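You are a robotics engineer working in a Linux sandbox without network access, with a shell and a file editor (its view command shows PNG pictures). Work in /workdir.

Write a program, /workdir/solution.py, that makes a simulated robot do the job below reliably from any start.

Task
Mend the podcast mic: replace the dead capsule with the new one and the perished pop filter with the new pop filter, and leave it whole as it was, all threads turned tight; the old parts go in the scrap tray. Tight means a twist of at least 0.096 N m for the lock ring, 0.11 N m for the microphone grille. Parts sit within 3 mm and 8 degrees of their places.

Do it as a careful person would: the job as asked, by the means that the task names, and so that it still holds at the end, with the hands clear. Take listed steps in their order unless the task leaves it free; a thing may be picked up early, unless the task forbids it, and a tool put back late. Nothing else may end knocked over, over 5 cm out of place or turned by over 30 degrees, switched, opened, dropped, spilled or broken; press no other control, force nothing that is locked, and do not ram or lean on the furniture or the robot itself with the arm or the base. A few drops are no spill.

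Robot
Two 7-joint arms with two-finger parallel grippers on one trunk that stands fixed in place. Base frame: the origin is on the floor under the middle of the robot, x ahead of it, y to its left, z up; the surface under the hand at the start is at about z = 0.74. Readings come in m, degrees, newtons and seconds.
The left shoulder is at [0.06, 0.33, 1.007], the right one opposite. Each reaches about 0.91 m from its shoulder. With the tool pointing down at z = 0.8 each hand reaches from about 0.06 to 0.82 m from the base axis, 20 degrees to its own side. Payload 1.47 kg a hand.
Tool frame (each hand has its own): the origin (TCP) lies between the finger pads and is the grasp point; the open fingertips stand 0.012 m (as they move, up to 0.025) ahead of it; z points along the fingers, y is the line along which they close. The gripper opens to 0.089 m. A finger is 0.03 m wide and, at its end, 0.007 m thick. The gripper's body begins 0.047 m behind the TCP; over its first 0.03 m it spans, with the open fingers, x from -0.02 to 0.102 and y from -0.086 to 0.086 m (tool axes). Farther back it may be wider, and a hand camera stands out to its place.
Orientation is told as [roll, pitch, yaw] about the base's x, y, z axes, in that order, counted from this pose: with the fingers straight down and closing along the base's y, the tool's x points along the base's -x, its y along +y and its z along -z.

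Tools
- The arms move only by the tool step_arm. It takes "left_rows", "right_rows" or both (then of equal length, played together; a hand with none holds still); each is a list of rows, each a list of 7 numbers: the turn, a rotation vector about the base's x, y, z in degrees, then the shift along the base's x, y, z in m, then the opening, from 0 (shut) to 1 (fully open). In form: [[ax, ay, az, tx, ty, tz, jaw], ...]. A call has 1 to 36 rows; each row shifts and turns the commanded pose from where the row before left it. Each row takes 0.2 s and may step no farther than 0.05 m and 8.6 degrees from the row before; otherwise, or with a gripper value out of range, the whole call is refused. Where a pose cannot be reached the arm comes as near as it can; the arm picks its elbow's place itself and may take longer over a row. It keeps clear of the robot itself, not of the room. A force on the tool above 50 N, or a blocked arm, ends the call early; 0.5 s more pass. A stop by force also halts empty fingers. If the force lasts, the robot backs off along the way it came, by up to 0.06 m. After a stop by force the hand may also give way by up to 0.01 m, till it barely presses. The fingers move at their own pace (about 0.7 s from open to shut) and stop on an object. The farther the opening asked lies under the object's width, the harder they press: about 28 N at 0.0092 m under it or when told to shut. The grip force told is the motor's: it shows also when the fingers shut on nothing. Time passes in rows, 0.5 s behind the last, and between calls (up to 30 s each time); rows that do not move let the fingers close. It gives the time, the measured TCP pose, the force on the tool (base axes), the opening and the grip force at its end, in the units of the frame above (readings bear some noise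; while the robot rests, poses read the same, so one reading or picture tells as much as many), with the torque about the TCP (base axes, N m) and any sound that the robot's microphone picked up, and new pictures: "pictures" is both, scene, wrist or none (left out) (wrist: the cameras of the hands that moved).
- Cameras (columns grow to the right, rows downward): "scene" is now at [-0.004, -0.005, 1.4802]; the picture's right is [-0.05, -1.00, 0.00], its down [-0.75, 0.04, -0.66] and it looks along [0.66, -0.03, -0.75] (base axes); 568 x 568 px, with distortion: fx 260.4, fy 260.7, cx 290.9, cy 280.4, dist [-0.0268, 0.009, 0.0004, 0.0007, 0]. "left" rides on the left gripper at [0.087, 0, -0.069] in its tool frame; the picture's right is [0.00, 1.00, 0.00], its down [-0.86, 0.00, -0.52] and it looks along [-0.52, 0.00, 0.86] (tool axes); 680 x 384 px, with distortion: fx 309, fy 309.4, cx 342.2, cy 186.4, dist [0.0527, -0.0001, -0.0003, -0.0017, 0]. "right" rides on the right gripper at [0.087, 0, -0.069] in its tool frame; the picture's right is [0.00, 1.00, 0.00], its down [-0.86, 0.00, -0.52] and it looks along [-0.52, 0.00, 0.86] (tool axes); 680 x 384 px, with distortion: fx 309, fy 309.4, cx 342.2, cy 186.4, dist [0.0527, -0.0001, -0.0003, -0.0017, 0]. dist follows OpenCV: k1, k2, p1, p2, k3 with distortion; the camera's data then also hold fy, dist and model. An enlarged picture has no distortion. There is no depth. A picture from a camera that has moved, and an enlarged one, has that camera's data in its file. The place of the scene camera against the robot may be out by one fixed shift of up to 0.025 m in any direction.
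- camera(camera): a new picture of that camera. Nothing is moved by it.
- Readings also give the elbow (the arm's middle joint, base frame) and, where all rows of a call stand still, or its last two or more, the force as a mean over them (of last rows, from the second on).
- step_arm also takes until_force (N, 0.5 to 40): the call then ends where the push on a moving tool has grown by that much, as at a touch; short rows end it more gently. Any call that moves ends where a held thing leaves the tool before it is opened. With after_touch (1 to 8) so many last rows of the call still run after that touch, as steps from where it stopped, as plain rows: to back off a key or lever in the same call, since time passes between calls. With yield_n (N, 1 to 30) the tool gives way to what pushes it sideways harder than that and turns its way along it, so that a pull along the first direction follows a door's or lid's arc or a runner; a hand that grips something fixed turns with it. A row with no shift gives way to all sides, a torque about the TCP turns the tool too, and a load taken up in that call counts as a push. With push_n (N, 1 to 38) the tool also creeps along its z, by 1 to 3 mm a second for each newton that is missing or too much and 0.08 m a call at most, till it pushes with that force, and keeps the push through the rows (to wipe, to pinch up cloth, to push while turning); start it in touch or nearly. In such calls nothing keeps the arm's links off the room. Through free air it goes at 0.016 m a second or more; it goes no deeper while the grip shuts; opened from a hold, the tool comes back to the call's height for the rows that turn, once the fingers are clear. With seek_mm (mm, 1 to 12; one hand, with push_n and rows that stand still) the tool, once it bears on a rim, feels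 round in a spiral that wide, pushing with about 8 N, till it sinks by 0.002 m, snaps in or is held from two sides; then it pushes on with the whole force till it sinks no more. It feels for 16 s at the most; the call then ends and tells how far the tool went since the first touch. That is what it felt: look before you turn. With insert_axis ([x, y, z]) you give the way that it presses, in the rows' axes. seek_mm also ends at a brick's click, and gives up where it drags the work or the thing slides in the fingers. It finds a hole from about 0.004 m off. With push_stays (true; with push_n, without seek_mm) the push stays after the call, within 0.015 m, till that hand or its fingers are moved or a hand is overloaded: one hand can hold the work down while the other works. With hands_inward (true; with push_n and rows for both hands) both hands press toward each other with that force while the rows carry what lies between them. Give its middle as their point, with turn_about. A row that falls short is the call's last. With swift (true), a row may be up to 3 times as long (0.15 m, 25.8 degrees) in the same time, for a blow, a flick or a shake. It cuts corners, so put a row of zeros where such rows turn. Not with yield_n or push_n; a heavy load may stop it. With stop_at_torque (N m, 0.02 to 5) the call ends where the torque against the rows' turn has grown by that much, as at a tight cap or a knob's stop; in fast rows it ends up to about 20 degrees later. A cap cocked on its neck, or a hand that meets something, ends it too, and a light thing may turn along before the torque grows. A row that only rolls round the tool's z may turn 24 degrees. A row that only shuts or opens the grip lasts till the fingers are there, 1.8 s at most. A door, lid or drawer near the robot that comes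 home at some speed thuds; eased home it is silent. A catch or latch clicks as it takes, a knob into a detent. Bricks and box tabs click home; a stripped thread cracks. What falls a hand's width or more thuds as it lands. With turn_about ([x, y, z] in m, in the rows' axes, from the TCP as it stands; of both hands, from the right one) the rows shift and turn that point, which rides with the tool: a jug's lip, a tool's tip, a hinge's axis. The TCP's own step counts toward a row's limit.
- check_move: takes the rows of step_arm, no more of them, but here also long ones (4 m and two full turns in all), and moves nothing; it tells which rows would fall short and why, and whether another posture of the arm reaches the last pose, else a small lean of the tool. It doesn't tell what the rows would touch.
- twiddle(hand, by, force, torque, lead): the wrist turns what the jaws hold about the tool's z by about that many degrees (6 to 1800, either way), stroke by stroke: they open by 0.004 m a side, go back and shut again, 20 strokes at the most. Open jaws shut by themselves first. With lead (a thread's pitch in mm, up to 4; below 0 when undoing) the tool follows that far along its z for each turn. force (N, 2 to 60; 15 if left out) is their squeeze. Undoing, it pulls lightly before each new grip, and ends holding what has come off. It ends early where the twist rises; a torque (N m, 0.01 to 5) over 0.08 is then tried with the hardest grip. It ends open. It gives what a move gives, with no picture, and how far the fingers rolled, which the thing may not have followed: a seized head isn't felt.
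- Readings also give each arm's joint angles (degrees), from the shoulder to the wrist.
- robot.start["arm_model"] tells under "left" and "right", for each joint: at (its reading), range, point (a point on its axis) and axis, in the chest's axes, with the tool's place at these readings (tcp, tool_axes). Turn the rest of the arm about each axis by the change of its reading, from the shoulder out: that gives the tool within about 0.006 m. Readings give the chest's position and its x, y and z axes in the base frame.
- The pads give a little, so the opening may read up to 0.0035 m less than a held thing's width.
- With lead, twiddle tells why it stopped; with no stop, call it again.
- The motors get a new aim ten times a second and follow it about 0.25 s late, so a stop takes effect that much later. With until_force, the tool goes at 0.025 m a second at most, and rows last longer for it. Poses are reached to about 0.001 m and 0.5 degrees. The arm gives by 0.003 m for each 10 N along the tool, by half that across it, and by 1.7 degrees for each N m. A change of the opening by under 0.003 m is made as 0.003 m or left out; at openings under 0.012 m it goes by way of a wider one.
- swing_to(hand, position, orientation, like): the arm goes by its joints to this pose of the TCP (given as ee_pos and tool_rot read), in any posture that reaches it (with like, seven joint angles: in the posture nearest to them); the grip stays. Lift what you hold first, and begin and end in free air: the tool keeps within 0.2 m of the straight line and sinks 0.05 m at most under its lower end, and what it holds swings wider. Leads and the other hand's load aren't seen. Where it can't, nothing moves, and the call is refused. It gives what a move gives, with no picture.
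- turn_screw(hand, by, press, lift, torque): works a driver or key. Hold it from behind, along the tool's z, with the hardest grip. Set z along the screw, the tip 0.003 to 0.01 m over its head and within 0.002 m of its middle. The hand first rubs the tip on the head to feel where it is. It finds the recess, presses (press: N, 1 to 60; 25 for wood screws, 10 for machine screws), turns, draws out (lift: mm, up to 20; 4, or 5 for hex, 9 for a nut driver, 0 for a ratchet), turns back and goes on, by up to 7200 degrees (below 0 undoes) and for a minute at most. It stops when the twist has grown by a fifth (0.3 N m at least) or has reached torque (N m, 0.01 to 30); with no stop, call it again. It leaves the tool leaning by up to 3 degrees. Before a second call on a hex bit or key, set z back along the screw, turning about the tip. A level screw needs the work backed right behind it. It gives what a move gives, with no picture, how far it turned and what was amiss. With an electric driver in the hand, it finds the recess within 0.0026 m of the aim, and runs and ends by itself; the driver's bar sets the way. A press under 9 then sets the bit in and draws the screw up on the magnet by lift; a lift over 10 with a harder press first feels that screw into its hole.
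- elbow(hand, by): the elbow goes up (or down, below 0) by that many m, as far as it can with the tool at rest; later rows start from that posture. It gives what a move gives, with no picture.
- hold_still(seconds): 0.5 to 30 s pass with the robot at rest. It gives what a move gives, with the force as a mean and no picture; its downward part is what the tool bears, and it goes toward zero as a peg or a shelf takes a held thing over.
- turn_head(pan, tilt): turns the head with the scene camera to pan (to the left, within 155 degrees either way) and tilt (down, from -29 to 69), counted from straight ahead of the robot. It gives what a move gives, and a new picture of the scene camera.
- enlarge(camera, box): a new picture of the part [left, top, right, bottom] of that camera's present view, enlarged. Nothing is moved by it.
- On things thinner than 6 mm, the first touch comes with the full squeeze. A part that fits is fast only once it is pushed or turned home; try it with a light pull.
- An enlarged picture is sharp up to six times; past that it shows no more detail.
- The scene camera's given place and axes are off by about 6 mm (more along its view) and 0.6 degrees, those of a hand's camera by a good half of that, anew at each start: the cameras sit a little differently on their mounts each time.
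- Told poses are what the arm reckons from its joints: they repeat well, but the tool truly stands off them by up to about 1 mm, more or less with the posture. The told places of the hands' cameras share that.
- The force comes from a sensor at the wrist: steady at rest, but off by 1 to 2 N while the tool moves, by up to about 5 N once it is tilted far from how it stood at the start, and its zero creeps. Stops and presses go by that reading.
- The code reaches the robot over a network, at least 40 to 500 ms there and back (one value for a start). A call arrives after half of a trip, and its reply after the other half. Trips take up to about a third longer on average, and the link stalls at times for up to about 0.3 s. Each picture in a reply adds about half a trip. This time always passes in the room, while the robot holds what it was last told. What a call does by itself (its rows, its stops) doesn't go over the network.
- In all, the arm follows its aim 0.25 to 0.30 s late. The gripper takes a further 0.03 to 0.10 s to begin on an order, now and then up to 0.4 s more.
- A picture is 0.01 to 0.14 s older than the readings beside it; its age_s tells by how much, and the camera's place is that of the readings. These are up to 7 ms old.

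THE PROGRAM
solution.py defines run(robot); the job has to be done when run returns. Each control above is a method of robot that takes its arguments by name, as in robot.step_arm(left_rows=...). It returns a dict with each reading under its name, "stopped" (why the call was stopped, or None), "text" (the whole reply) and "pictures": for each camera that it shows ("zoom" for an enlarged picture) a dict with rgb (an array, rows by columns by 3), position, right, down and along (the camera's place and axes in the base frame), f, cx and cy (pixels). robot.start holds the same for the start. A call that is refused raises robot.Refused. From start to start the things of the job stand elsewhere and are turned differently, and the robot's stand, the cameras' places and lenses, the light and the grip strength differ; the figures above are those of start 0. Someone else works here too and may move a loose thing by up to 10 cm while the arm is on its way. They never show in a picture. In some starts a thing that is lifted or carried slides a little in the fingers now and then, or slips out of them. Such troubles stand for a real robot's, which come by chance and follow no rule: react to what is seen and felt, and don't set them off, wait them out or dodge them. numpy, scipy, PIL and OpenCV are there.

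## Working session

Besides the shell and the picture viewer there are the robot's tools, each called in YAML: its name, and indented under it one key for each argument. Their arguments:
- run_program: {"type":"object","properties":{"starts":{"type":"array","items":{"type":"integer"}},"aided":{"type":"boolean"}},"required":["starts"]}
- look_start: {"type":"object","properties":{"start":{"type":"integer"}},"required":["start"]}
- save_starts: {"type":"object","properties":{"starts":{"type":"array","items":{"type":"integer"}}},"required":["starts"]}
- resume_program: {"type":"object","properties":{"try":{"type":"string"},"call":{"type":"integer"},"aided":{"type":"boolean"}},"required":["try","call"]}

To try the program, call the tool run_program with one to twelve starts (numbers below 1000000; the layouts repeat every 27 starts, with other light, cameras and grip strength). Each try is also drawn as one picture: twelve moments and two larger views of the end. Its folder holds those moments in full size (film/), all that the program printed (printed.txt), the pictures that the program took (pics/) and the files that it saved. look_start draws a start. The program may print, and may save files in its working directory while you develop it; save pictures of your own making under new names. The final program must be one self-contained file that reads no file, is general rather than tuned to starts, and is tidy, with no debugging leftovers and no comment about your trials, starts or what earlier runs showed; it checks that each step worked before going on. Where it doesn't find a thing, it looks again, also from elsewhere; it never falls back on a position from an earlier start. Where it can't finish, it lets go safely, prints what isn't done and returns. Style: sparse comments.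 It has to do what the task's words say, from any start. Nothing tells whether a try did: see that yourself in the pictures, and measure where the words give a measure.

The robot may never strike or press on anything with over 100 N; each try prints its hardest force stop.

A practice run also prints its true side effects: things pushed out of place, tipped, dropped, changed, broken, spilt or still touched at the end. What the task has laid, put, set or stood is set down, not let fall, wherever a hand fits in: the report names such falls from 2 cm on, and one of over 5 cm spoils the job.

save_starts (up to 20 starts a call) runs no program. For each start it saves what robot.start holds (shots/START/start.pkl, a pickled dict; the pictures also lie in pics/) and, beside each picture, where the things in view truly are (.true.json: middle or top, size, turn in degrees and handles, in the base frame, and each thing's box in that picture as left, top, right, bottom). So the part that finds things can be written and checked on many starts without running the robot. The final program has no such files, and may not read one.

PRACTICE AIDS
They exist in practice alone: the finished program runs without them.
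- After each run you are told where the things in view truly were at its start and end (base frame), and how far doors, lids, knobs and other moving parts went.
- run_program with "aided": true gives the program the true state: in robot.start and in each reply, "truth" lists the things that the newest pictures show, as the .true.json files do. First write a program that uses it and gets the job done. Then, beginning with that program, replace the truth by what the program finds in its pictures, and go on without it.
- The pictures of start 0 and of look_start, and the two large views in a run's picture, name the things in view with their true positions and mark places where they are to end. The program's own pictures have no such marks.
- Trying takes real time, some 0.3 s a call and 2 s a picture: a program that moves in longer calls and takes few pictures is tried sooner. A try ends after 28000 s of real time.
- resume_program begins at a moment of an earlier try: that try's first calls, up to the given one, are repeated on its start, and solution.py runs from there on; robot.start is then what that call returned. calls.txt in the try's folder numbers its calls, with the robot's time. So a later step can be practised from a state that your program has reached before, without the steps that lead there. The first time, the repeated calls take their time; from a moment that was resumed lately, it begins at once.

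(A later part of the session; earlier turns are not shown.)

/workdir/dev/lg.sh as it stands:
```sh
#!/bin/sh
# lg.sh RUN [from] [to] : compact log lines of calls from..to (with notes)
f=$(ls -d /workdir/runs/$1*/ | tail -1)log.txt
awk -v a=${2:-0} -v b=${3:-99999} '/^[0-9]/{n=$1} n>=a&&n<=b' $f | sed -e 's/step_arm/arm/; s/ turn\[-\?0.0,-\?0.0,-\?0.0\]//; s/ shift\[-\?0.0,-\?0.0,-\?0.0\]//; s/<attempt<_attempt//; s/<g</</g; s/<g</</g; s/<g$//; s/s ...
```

```bash
cd /workdir/dev; grep '^#' ../runs/062_start19/log.txt | cut -c1-230
```

```text
# ==== STEP get_ready t 0.0 call 3
# SIGHT new capsule True upright 0 [0.6044, -0.2557, 0.7648] err[-4.6, -2.7, -0.1] tilt0 q0.65 d[19.8, -24.0, 0.0] t0.0 | q0.55 d[19.3, -44.8, 0.0] t0.0 | q0.85 d[6.5, 4.6, 0.0] t0.0 | col[0.4, -0.85, -0.69, 0.04] n124 True
# SIGHT new pop filter True upright 0 [0.5545, -0.3526, 0.749] err[0.5, 0.4, -6.0] tilt0 q0.96 d[-0.5, 1.4, 0.0] t0.0 | col[-0.41, 0.5, -0.17, 0.01] n75 True
# SURVEY mic [0.5688, 0.009] tray 0.0088 [0.5432, 0.2709] [0.5843, 0.8115] [-0.0048, -0.2018, 4.5691, 0.0] [0.0023, -0.2055, 4.5943, 0.0]
# CALIB left [-1.6195, 2.0545, -0.7005, -6.5554, 5.8472] [0.5659, 0.0134] true [0.566, 0.013, 0.795] yaw -151.0 q0.90 d[-4.4, 1.6, 0.1] t0.0 | q0.87 d[-0.1, 2.9, -0.7] t0.0 | q0.92 d[-1.3, 7.1, -0.2] t0.0 | apart [-0.1  0.2]
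# CALIB right [2.5985, 0.0533, -5.7947, -2.8779, -4.624] [0.5665, 0.0124] true [0.566, 0.013, 0.795] yaw -151.0 q0.95 d[2.4, -1.2, -6.3] t0.0 | q0.88 d[0.6, -2.9, -5.7] t0.0 | q0.95 d[-1.4, -1.3, -6.0] t0.0 | apart [0.1 0.3]
# ==== STEP take_off foam windshield t 36.9 call 31
# MIC [0.5665, 0.0125] true [0.566, 0.013, 0.795] yaw -151.0 q0.92 d[-0.1, 0.2, 0.0] t0.0
# INSPECT foam windshield True held [0.1, 0.1, 31.1] err[-0.4, -1.0, -1.3] tilt0 q0.69 d[2.7, 0.9, 5.3] t5.7 | col[0.34, -0.47, -1.05, 0.03] n155 True
# INSPECT foam windshield True held [0.1, 0.1, 32.4] err[-0.1, -1.0, -1.4] tilt0 q0.74 d[2.5, -0.1, 7.1] t4.9 | col[0.35, -0.52, -1.11, 0.03] n160 True
# SIGHT foam windshield True upright 0 [0.673, -0.0807, 0.7685] err[1.0, -0.7, 0.5] tilt0 q0.96 d[0.8, 0.0, 0.0] t0.0
# ==== STEP take_off grille t 61.8 call 47
# MIC [0.5664, 0.0127] true [0.566, 0.013, 0.795] yaw -151.0 q0.93 d[-0.2, 0.5, 0.0] t0.0
# INSPECT grille True held [0.0, 0.1, 47.0] err[0.7, 0.1, -0.5] tilt0 q0.80 d[-0.4, -0.1, 8.8] t0.8
# INSPECT grille True held [0.0, 0.1, 47.0] err[0.7, -0.3, 0.3] tilt0 q0.79 d[-0.1, -0.0, 9.1] t0.1
# SIGHT grille True upright 0 [0.4943, 0.1314, 0.7735] err[0.3, -0.6, 0.5] tilt0 q0.78 d[-0.1, -0.2, 0.0] t0.0
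# ==== STEP take_off perished pop filter t 126.3 call 81
# MIC [0.5666, 0.0127] true [0.566, 0.013, 0.795] yaw -151.0 q0.91 d[0.5, 0.0, 0.0] t0.0
# INSPECT perished pop filter True held [0.0, -0.1, 32.2] err[0.7, -0.1, 0.2] tilt0 q0.94 d[-0.0, -0.0, 1.8] t0.2 | col[0.31, -0.24, -1.04, 0.02] n66 True
# INSPECT perished pop filter True held [0.0, -0.1, 32.2] err[-0.2, 0.2, 0.4] tilt0 q0.96 d[-0.0, -0.0, 5.0] t0.6 | col[0.31, -0.25, -1.16, 0.03] n67 True
# SIGHT perished pop filter True upright 0 [0.5852, 0.1323, 0.749] err[0.2, 0.3, 0.0] tilt0 q0.99 d[-0.2, 0.3, 0.0] t0.0
# ==== STEP take_off resonator cap t 151.5 call 100
# MIC [0.5665, 0.0128] true [0.566, 0.013, 0.795] yaw -151.0 q0.93 d[-0.2, 0.2, 0.0] t0.0
# INSPECT resonator cap True held [-0.1, -0.0, 26.2] err[0.8, -0.6, 0.1] tilt0 q0.89 d[0.1, 0.0, 4.0] t0.8
# INSPECT resonator cap True held [-0.1, -0.0, 26.2] err[0.3, 0.4, -0.2] tilt0 q0.91 d[0.0, -0.0, 4.1] t0.4
# SIGHT resonator cap True upright 0 [0.528, -0.1164, 0.7453] err[0.0, -0.4, 0.3] tilt0 q0.99 d[-0.4, 0.3, 0.0] t0.0
# ==== STEP take_off lock ring t 172.3 call 116
# MIC [0.5665, 0.0127] true [0.566, 0.013, 0.795] yaw -151.0 q0.93 d[-0.0, -0.2, 0.0] t0.0
# MIC [0.5665, 0.0127] true [0.566, 0.013, 0.795] yaw -151.0 q0.92 d[0.0, 0.0, 0.0] t0.0
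# ONMIC lock ring 0.0031 err[0.5, -0.3, -3.4] tilt0 q0.92 d[0.1, -0.2, 0.1] t0.0 | col[0.12, -0.02, -0.64, 0.04] n81 True
# MIC [0.5665, 0.0127] true [0.566, 0.013, 0.795] yaw -151.0 q0.92 d[0.1, 0.1, 0.0] t0.0
# MIC [0.5666, 0.0127] true [0.567, 0.012, 0.795] yaw -148.0 q0.91 d[0.2, -0.2, 0.0] t0.0
# INSPECT lock ring True held [0.1, 0.1, 26.5] err[-0.7, -0.8, 0.1] tilt0 q0.90 d[0.1, 0.0, 6.1] t0.2
# INSPECT lock ring True held [0.1, 0.1, 26.5] err[-0.2, -0.3, -1.0] tilt0 q0.91 d[0.0, 0.0, 6.1] t0.4
# SIGHT lock ring True upright 0 [0.4597, -0.0744, 0.7506] err[-0.3, -0.4, 0.6] tilt0 q0.88 d[0.4, 0.0, 0.0] t0.0
# ==== STEP take_off damping ring t 351.8 call 212
# MIC [0.5665, 0.0126] true [0.567, 0.012, 0.795] yaw -148.0 q0.92 d[-0.3, -0.1, 0.0] t0.0
# INSPECT damping ring True held [-0.0, 0.0, 26.5] err[0.3, 0.1, 0.9] tilt0 q0.94 d[0.0, 0.0, 4.7] t0.3
# INSPECT damping ring True held [-0.0, 0.0, 26.5] err[-0.0, -0.2, -0.4] tilt0 q0.95 d[-0.0, -0.0, 4.8] t0.2
# SIGHT damping ring True upright 0 [0.4383, 0.0667, 0.7445] err[0.3, -0.3, 0.5] tilt0 q0.99 d[0.9, 0.9, 0.0] t0.0
# ==== STEP take_off dead capsule t 373.6 call 228
# MIC [0.5671, 0.0124] true [0.567, 0.012, 0.795] yaw -148.0 q0.91 d[0.6, -0.2, 0.0] t0.0
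# INSPECT dead capsule True held [0.2, 0.1, 44.0] err[0.4, -0.1, 0.6] tilt0 q0.78 d[-0.1, -0.0, 7.3] t0.7
# INSPECT dead capsule True held [0.2, 0.1, 44.0] err[0.5, -0.9, -0.6] tilt0 q0.77 d[-0.1, 0.0, 7.3] t0.5
# SIGHT dead capsule True upright 0 [0.6004, -0.1073, 0.7588] err[0.4, -0.3, -0.1] tilt0 q0.92 d[0.0, 0.0, 0.0] t0.0
# ==== STEP scrap dead capsule t 394.8 call 244
# SIGHT dead capsule True upright 0 [0.5996, -0.1059, 0.7588] err[-0.4, 1.1, -0.1] tilt0 q0.87 d[-0.8, 1.4, 0.0] t0.0
# SIGHT dead capsule True upright 0 [0.5999, -0.1063, 0.7588] err[-0.1, 0.7, -0.1] tilt0 q0.87 d[0.3, -0.4, 0.0] t0.0
# SIGHT dead capsule True lying -121 [0.639, -0.0601, 0.7532] err[1.0, 0.9, 0.2] tilt99 q0.49 d[-5.9, -13.9, 0.0] t0.0 | REC lying q0.90 e6.5 | col[0.12, 0.01, -1.17, 0.09] n142 True
# SIGHT dead capsule True lying -121 [0.6387, -0.0605, 0.7532] err[0.7, 0.5, 0.2] tilt99 q0.45 d[-6.8, -14.3, 0.0] t0.0 | REC lying q0.88 e6.4 | col[0.11, 0.0, -1.14, 0.09] n142 True
# SIGHT dead capsule True lying -121 [0.6391, -0.0605, 0.7532] err[1.1, 0.5, 0.2] tilt99 q0.44 d[-5.9, -11.3, 0.0] t0.0 | REC lying q0.89 e6.7 | col[0.11, -0.0, -1.07, 0.09] n141 True
# SIGHT dead capsule True lying -121 [0.639, -0.0603, 0.7532] err[1.0, 0.7, 0.2] tilt99 q0.48 d[-6.5, -13.8, 0.0] t0.0 | REC lying q0.89 e6.6 | col[0.11, 0.01, -1.19, 0.09] n141 True
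# SIGHT dead capsule True lying -121 [0.6387, -0.0604, 0.7532] err[0.7, 0.6, 0.2] tilt99 q0.48 d[-6.6, -14.0, 0.0] t0.0 | REC lying q0.88 e6.5 | col[0.11, 0.02, -1.19, 0.09] n143 True
```

```bash
cd /workdir/dev; echo 18; W=230 ./lg.sh 062_start18 0 20; echo; echo 17; grep -n "STEP put_on lock" ../runs/062_start17/log.txt;  grep -A14 "STEP put_on lock" ../runs/062_start17/log.txt | cut -c1-260; echo 19;  grep -A28 "STEP scrap dead" ../runs/062_start19/log.txt | cut -c1-260
```

```text
18
0 0.0 start R -> p[0.4315,-0.3145,1.0615] r[0.0,0.0,0.0] F[-0.1,0.1,-0.1] M[-0.02,-0.02,0.0] gap0.0888 g0.1 j[-64,-37,49,121,27,86,157] pic0 pic1 pic2 @__init__
1 0.0 camera L pic3 @__init__<__init__
2 0.0 camera R pic4 @__init__<__init__
# ==== STEP get_ready t 0.0 call 3
3 2.4 arm L n3 shift[-45.9,16.1,-15.5] jaw0.0890 -> p[0.3999,0.1398,1.0304] r[0.0,0.0,0.0] F[0.3,-0.2,0.2] M[0.03,0.05,0.0] gap0.0888 g0.0 j[52,-19,-20,124,-6,74,-145] @move<go<look_round<survey<get_ready
4 2.4 camera L pic5 @look<look_round<survey<get_ready<attempt
5 5.4 arm L n8 shift[0.0,240.1,-0.2] jaw0.0890 -> p[0.3996,0.3806,1.0303] r[0.0,0.0,0.0] F[0.1,-0.3,0.0] M[0.04,0.0,0.0] gap0.0888 g0.1 j[38,-35,-37,131,-20,79,-169] @move<go<look_round<survey<get_ready
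6 5.4 camera L pic6 @look<look_round<survey<get_ready<attempt
7 8.3 arm R n7 shift[-31.5,174.5,-31.5] jaw0.0890 -> p[0.3993,-0.1396,1.0298] r[-0.1,0.0,0.0] F[0.1,0.2,0.0] M[-0.03,0.01,0.0] gap0.0888 g0.0 j[-58,-54,59,120,44,94,170] @move<go<look_round<survey<get_ready
8 8.3 camera R pic7 @look<look_round<survey<get_ready<attempt
9 11.5 arm R n9 shift[0.3,-240.2,0.1] jaw0.0890 -> p[0.3999,-0.38,1.0301] r[0.0,0.0,0.0] F[-0.1,0.1,-0.1] M[-0.02,-0.02,0.0] gap0.0888 g0.0 j[-70,-43,46,130,29,84,143] @move<go<look_round<survey<get_ready
10 11.5 camera R pic8 @look<look_round<survey<get_ready<attempt
11 11.5 camera R pic9 @look<spot<survey<get_ready<attempt
12 11.5 enlarge R box=[384,207,497,271] pic10 @zoom<sight<spot<survey
# SIGHT new capsule True upright 0 [0.6155, -0.2335, 0.7588] err[-0.5, -2.5, -0.1] tilt0 q0.60 d[22.7, -13.2, 0.0] t0.0 | q0.42 d[-5.3, 0.2, 0.0] t0.0 | q0.54 d[-4.0, -9.3, 0.0] t0.0 | q0.75 d[6.5, 3.5, 0.0] t0.0 | col[0.27, -0.57
13 11.5 camera R pic11 @look<spot<survey<get_ready<attempt
14 11.5 enlarge R box=[288,213,401,277] pic12 @zoom<sight<spot<survey
# SIGHT new pop filter True upright 0 [0.629, -0.3735, 0.749] err[4.0, -0.5, -6.0] tilt0 q0.97 d[-1.0, 1.5, 0.0] t0.0 | col[-0.41, 0.51, -0.14, 0.01] n73 True
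# SURVEY mic [0.5657, -0.1092] tray 0.0072 [0.5313, 0.1544] [0.3714, 0.9285] [-0.003, -0.2013, 4.6903, 0.0] [-0.0329, -0.2106, 4.682, 0.0]
15 17.9 elbow L by=0.3 -> p[0.4002,0.3802,1.0299] r[0.0,0.1,0.0] F[0.1,0.2,0.1] M[-0.02,0.01,0.0] gap0.0888 g0.1 j[32,-32,-32,131,-17,78,-172] EXTRA {'left hand out of reach,approached as far as the arm can': 'row 1'} @raise_elbow
16 22.3 arm L n17 turn[0.0,-0.1,-26.0] shift[165.5,-489.4,-74.9] jaw0.0890 -> p[0.5658,-0.1094,0.9552] r[-0.1,0.0,-26.0] F[-0.1,0.2,-0.2] M[-0.03,-0.01,-0.01] gap0.0888 g0.1 j[48,45,-14,54,10,82,-169] @move<go<fly<travel<calibrate
17 22.3 enlarge L box=[111,0,573,261] pic13 @zoom<calibrate<get_ready
18 24.9 arm L n6 turn[0.1,-0.0,90.0] shift[-0.1,0.2,-0.2] jaw0.0890 -> p[0.5656,-0.1092,0.9558] r[0.1,-0.1,64.1] F[-0.4,-0.2,0.5] M[0.03,-0.05,-0.01] gap0.0888 g0.0 j[55,48,-28,53,20,83,-83] @move<go<fly<travel<calibrate
19 24.9 enlarge L box=[110,0,571,260] pic14 @zoom<calibrate<get_ready
20 27.5 arm L n6 turn[-0.1,-0.0,90.0] shift[0.0,0.0,-0.3] jaw0.0890 -> p[0.5656,-0.109,0.9549] r[0.2,0.0,154.3] F[0.1,-0.1,0.2] M[0.0,0.01,0.0] gap0.0888 g0.0 j[60,50,-41,53,31,85,3] @move<go<fly<travel<calibrate

17
315:# ==== STEP put_on lock ring t 453.2 call 251
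# ==== STEP put_on lock ring t 453.2 call 251
251 456.7 step_arm R n8 turn[0.0,0.0,-150.0] shift[0.0,0.0,0.0] jaw0.0510 -> p[0.6753,-0.0744,0.9206] r[-0.1,0.0,-142.5] F[0.3,0.1,-0.3] M[-0.02,0.03,0.01] gap0.0503 g0.1 j[41,48,-33,61,25,78,-26] @move<go<fly<travel<pick<fetch
252 458.7 step_arm R n5 turn[-0.0,-0.0,-8.4] shift[-32.5,-108.7,-10.0] jaw0.0510 -> p[0.6423,-0.1826,0.91] r[-0.2,0.1,-150.7] F[0.7,0.0,-0.5] M[-0.02,0.09,-0.01] gap0.0503 g0.0 j[45,34,-40,88,23,67,-29] @move<go<fly<travel<pick<fetch
253 460.4 step_arm R n4 turn[-0.0,-0.0,-0.0] shift[0.0,0.0,-73.6] jaw0.0510 -> p[0.6423,-0.1828,0.8371] r[-0.2,0.1,-150.7] F[0.2,0.2,-0.7] M[-0.03,0.03,0.0] gap0.0503 g0.1 j[43,39,-36,93,26,58,-31] @move<go<fly<travel<pick<fetch
254 462.4 step_arm R n3 turn[-0.0,-0.0,-0.0] shift[0.0,0.0,-20.5] jaw0.0510 until_force=6 -> p[0.6424,-0.1826,0.816] r[-0.2,0.1,-150.7] F[0.1,0.2,-0.1] M[-0.02,0.02,0.0] gap0.0503 g0.1 j[44,41,-37,93,29,56,-33] @move<go<fly<travel<pick<fetch
255 462.4 enlarge R box=[216,118,474,263] pic81 @zoom<sight<g<pick<fetch<put_on
# SIGHT lock ring True upright 0 [0.643, -0.1825, 0.7506] err[0.0, 0.5, 0.6] tilt0 q0.89 d[0.5, 0.2, 0.0] t0.0
256 466.4 step_arm R n11 turn[-0.0,-0.0,-0.0] shift[0.6,0.1,-50.0] jaw0.0510 until_force=5 -> p[0.6432,-0.1824,0.7738] r[-0.1,0.0,-150.7] F[-0.2,0.4,0.5] M[-0.04,-0.01,-0.01] gap0.0503 g0.1 j[42,45,-34,94,31,51,-34] STOP stopped in row 11 (right hand): the for
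257 467.6 step_arm R n1 turn[0.0,0.0,0.0] shift[0.0,0.0,0.0] jaw0.0623 -> p[0.643,-0.1826,0.7735] r[-0.1,0.1,-150.7] F[0.0,0.0,-0.4] M[0.0,0.01,0.01] gap0.0625 g0.0 j[42,45,-34,94,31,51,-34] @jaws<recover<attempt<_attempt<_attempt2
258 470.7 step_arm R n11 turn[-0.1,-0.0,-0.0] shift[0.0,0.0,136.9] jaw0.0623 -> p[0.6434,-0.1829,0.91] r[0.3,-0.1,-150.7] F[0.1,0.3,-0.9] M[-0.05,0.01,-0.01] gap0.0625 g0.0 j[45,34,-40,88,23,67,-29] @move<recover<attempt<_attempt<_attempt2
259 472.1 step_arm R n3 turn[0.0,0.0,-0.1] shift[-0.2,-0.1,-73.7] jaw0.0510 -> p[0.6432,-0.1826,0.8367] r[0.2,-0.1,-150.7] F[0.3,-0.2,-0.5] M[0.02,0.03,-0.01] gap0.0503 g0.1 j[43,39,-36,92,26,58,-31] @move<go<fly<travel<pick<fetch
260 474.2 step_arm R n3 turn[0.2,0.0,-0.0] shift[-0.1,0.1,-20.3] jaw0.0510 until_force=6 -> p[0.6427,-0.1827,0.816] r[0.3,-0.1,-150.7] F[-0.2,0.0,-0.2] M[0.0,-0.02,0.0] gap0.0503 g0.0 j[42,41,-35,93,27,55,-31] @move<go<fly<travel<pick<fetch
261 474.2 enlarge R box=[215,117,473,262] pic82 @zoom<sight<g<pick<fetch<put_on
# SIGHT lock ring True upright 0 [0.6429, -0.183, 0.7506] err[-0.1, -0.0, 0.6] tilt0 q0.88 d[-0.1, -0.5, 0.0] t0.0
262 478.1 step_arm R n11 turn[0.1,0.0,0.0] shift[0.0,-0.4,-49.8] jaw0.0510 until_force=5 -> p[0.6426,-0.1829,0.7737] r[0.0,0.2,-151.2] F[-0.6,-0.1,0.8] M[-0.02,-0.02,0.0] gap0.0503 g0.1 j[42,45,-34,94,30,51,-33] STOP stopped in row 11 (right hand): the force o
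19
# ==== STEP scrap dead capsule t 394.8 call 244
244 396.6 step_arm R n3 turn[-0.0,-0.2,0.0] shift[0.0,0.0,53.8] jaw0.0396 -> p[0.6,-0.108,0.8878] r[0.1,-0.2,-2.7] F[0.0,0.1,0.0] M[-0.02,0.0,0.02] gap0.0396 g0.1 j[24,26,-1,96,1,58,-155] @move<go<fly<rest<travel<pick
245 399.8 step_arm R n13 turn[-0.0,0.1,-12.3] shift[-200.2,-272.3,142.5] jaw0.0396 -> p[0.3998,-0.3804,1.0299] r[0.0,0.0,-15.1] F[0.2,0.4,-0.6] M[-0.06,0.03,0.01] gap0.0396 g0.1 j[11,-28,-16,132,-7,75,-166] @move<go<fly<rest<travel<pick
246 404.2 step_arm L n17 turn[0.0,-0.0,-29.0] shift[200.4,-487.3,-142.7] jaw0.0436 -> p[0.6007,-0.108,0.8874] r[-0.2,0.1,-14.1] F[-0.1,-0.4,0.9] M[0.05,-0.03,-0.01] gap0.0436 g0.1 j[39,54,1,49,0,77,-155] @move<go<fly<travel<pick<fetch
247 405.6 step_arm L n4 turn[0.0,-0.0,-0.0] shift[0.0,0.1,-53.3] jaw0.0436 -> p[0.6003,-0.1071,0.8339] r[-0.1,0.2,-14.1] F[-0.1,-0.1,0.3] M[0.02,-0.01,-0.01] gap0.0436 g0.1 j[40,56,-2,55,2,70,-156] @move<go<fly<travel<pick<fetch
248 405.6 enlarge L box=[212,111,464,253] pic66 @zoom<sight<g<pick<fetch<scrap
# SIGHT dead capsule True upright 0 [0.5996, -0.1059, 0.7588] err[-0.4, 1.1, -0.1] tilt0 q0.87 d[-0.8, 1.4, 0.0] t0.0
249 409.1 step_arm L n12 turn[0.0,-0.0,0.0] shift[-0.8,1.4,-50.0] jaw0.0436 until_force=5 -> p[0.5997,-0.1063,0.784] r[-0.2,0.2,-14.1] F[-0.2,-0.4,0.3] M[0.06,-0.03,-0.01] gap0.0436 g0.0 j[40,59,-1,58,2,64,-156] @move<lower<pick<fetch<scrap<attempt
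250 409.1 enlarge L box=[204,167,472,319] pic67 @zoom<sight<g<pick<fetch<scrap
# SIGHT dead capsule True upright 0 [0.5999, -0.1063, 0.7588] err[-0.1, 0.7, -0.1] tilt0 q0.87 d[0.3, -0.4, 0.0] t0.0
251 411.3 step_arm L n1 turn[0.0,0.0,0.0] shift[0.0,0.0,0.0] jaw0.0140 -> p[0.5996,-0.1062,0.784] r[-0.2,0.2,-14.1] F[0.0,-0.2,0.2] M[0.03,0.0,-0.01] gap0.0208 g24.1 j[40,59,-1,58,2,64,-156] @jaws<close_on<pick<fetch<scrap<attempt
252 412.5 step_arm L n3 turn[0.0,0.0,0.0] shift[0.0,0.0,20.0] jaw0.0140 -> p[0.5993,-0.1059,0.804] r[-0.1,0.2,-14.1] F[-0.1,-0.2,-0.2] M[0.04,0.0,-0.01] gap0.0208 g24.2 j[40,57,-1,58,1,66,-156] @move<go<pick<fetch<scrap<attempt
253 414.4 step_arm L n4 turn[0.0,-0.0,0.0] shift[0.0,0.0,102.3] jaw0.0140 -> p[0.5994,-0.1058,0.9063] r[0.0,0.3,-14.1] F[0.1,-0.1,0.2] M[0.02,0.02,0.0] gap0.0144 g0.1 j[39,54,0,46,0,80,-155] STOP stopped in row 4 (left hand): the held thing left the tool; the 
254 415.4 step_arm L n1 turn[0.0,0.0,0.0] shift[0.0,0.0,0.0] jaw0.0264 -> p[0.5994,-0.1058,0.9063] r[0.0,0.3,-14.1] F[0.1,0.0,0.1] M[0.02,0.03,0.0] gap0.0264 g0.1 j[39,54,0,46,0,80,-155] @jaws<recover<attempt<_attempt<_attempt2
255 416.6 step_arm L n3 turn[-0.1,-0.3,-0.0] shift[0.0,0.0,-19.0] jaw0.0264 -> p[0.5997,-0.1059,0.8879] r[0.0,0.3,-14.1] F[-0.2,-0.1,0.6] M[0.03,-0.03,0.01] gap0.0264 g0.2 j[39,54,0,49,0,77,-155] @move<recover<attempt<_attempt<_attempt2
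256 420.8 step_arm L n17 turn[0.0,0.0,29.1] shift[-199.4,485.8,142.7] jaw0.0264 -> p[0.3994,0.3803,1.03] r[-0.2,0.1,15.2] F[-0.1,-0.3,0.4] M[0.06,-0.02,-0.01] gap0.0264 g0.0 j[16,-28,-20,132,-10,76,-164] @move<go<fly<rest<travel<find
257 423.8 step_arm R n11 turn[0.0,0.0,22.6] shift[199.4,274.3,-30.0] jaw0.0396 -> p[0.5996,-0.1051,0.9997] r[-0.2,0.2,7.6] F[-0.2,0.2,-0.3] M[-0.03,-0.03,0.02] gap0.0396 g0.0 j[24,22,-2,83,1,76,-165] @move<go<fly<travel<find<fetch
258 423.8 camera R pic68 @look<spot<find<fetch<scrap<attempt
259 423.8 enlarge R box=[317,101,452,178] pic69 @zoom<sight<g<spot<find<fetch
# SIGHT dead capsule True lying -121 [0.639, -0.0601, 0.7532] err[1.0, 0.9, 0.2] tilt99 q0.49 d[-5.9, -13.9, 0.0] t0.0 | REC lying q0.90 e6.5 | col[0.12, 0.01, -1.17, 0.09] n142 True
260 431.6 step_arm R n1 turn[0.0,0.0,0.0] shift[0.0,0.0,0.0] jaw0.0516 -> p[0.599,-0.1056,0.9996] r[-0.2,0.2,7.5] F[0.3,0.2,-0.5] M[-0.03,0.05,0.02] gap0.0516 g0.1 j[24,22,-2,83,1,76,-165] @jaws<recover<attempt<_attempt<_attempt2
261 434.0 step_arm R n9 turn[0.2,-0.2,-0.0] shift[0.0,0.0,-112.4] jaw0.0516 -> p[0.5999,-0.1051,0.8875] r[0.2,-0.2,7.5] F[0.3,0.5,-0.4] M[-0.08,0.04,0.01] gap0.0516 g0.1 j[24,26,-1,96,1,58,-165] @move<recover<attempt<_attempt<_attempt2
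262 435.6 step_arm R n5 turn[0.0,0.0,-0.0] shift[-0.2,-0.7,112.7] jaw0.0516 -> p[0.5993,-0.1061,1.0004] r[0.2,-0.2,7.5] F[0.2,0.6,-0.5] M[-0.09,0.03,0.02] gap0.0516 g0.1 j[22,21,0,84,0,75,-165] @move<go<fly<travel<find<fetch
263 435.6 camera R pic70 @look<spot<find<fetch<scrap<attempt
264 435.6 enlarge R box=[316,100,451,176] pic71 @zoom<sight<g<spot<find<fetch
# SIGHT dead capsule True lying -121 [0.6387, -0.0605, 0.7532] err[0.7, 0.5, 0.2] tilt99 q0.45 d[-6.8, -14.3, 0.0] t0.0 | REC lying q0.88 e6.4 | col[0.11, 0.0, -1.14, 0.09] n142 True
265 443.7 step_arm R n1 turn[0.0,0.0,0.0] shift[0.0,0.0,0.0] jaw0.0636 -> p[0.5994,-0.1061,0.9998] r[0.2,-0.2,7.5] F[0.1,0.4,-0.3] M[-0.06,0.02,0.01] gap0.0636 g0.1 j[22,22,0,84,0,75,-165] @jaws<recover<attempt<_attempt<_attempt2
266 446.2 step_arm R n9 turn[-0.2,0.2,-0.0] shift[0.0,0.0,-113.1] jaw0.0636 -> p[0.5994,-0.1067,0.8868] r[0.1,0.0,7.4] F[0.4,0.4,-0.1] M[-0.05,0.07,0.02] gap0.0636 g0.1 j[24,26,-2,96,1,58,-166] @move<recover<attempt<_attempt<_attempt2
267 447.8 step_arm R n5 turn[0.0,0.0,0.1] shift[0.1,0.3,112.7] jaw0.0636 -> p[0.5998,-0.1057,1.0003] r[0.1,-0.1,7.5] F[0.1,0.4,-0.5] M[-0.07,0.01,0.01] gap0.0636 g0.1 j[23,22,-1,83,0,75,-165] @move<go<fly<travel<find<fetch
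```

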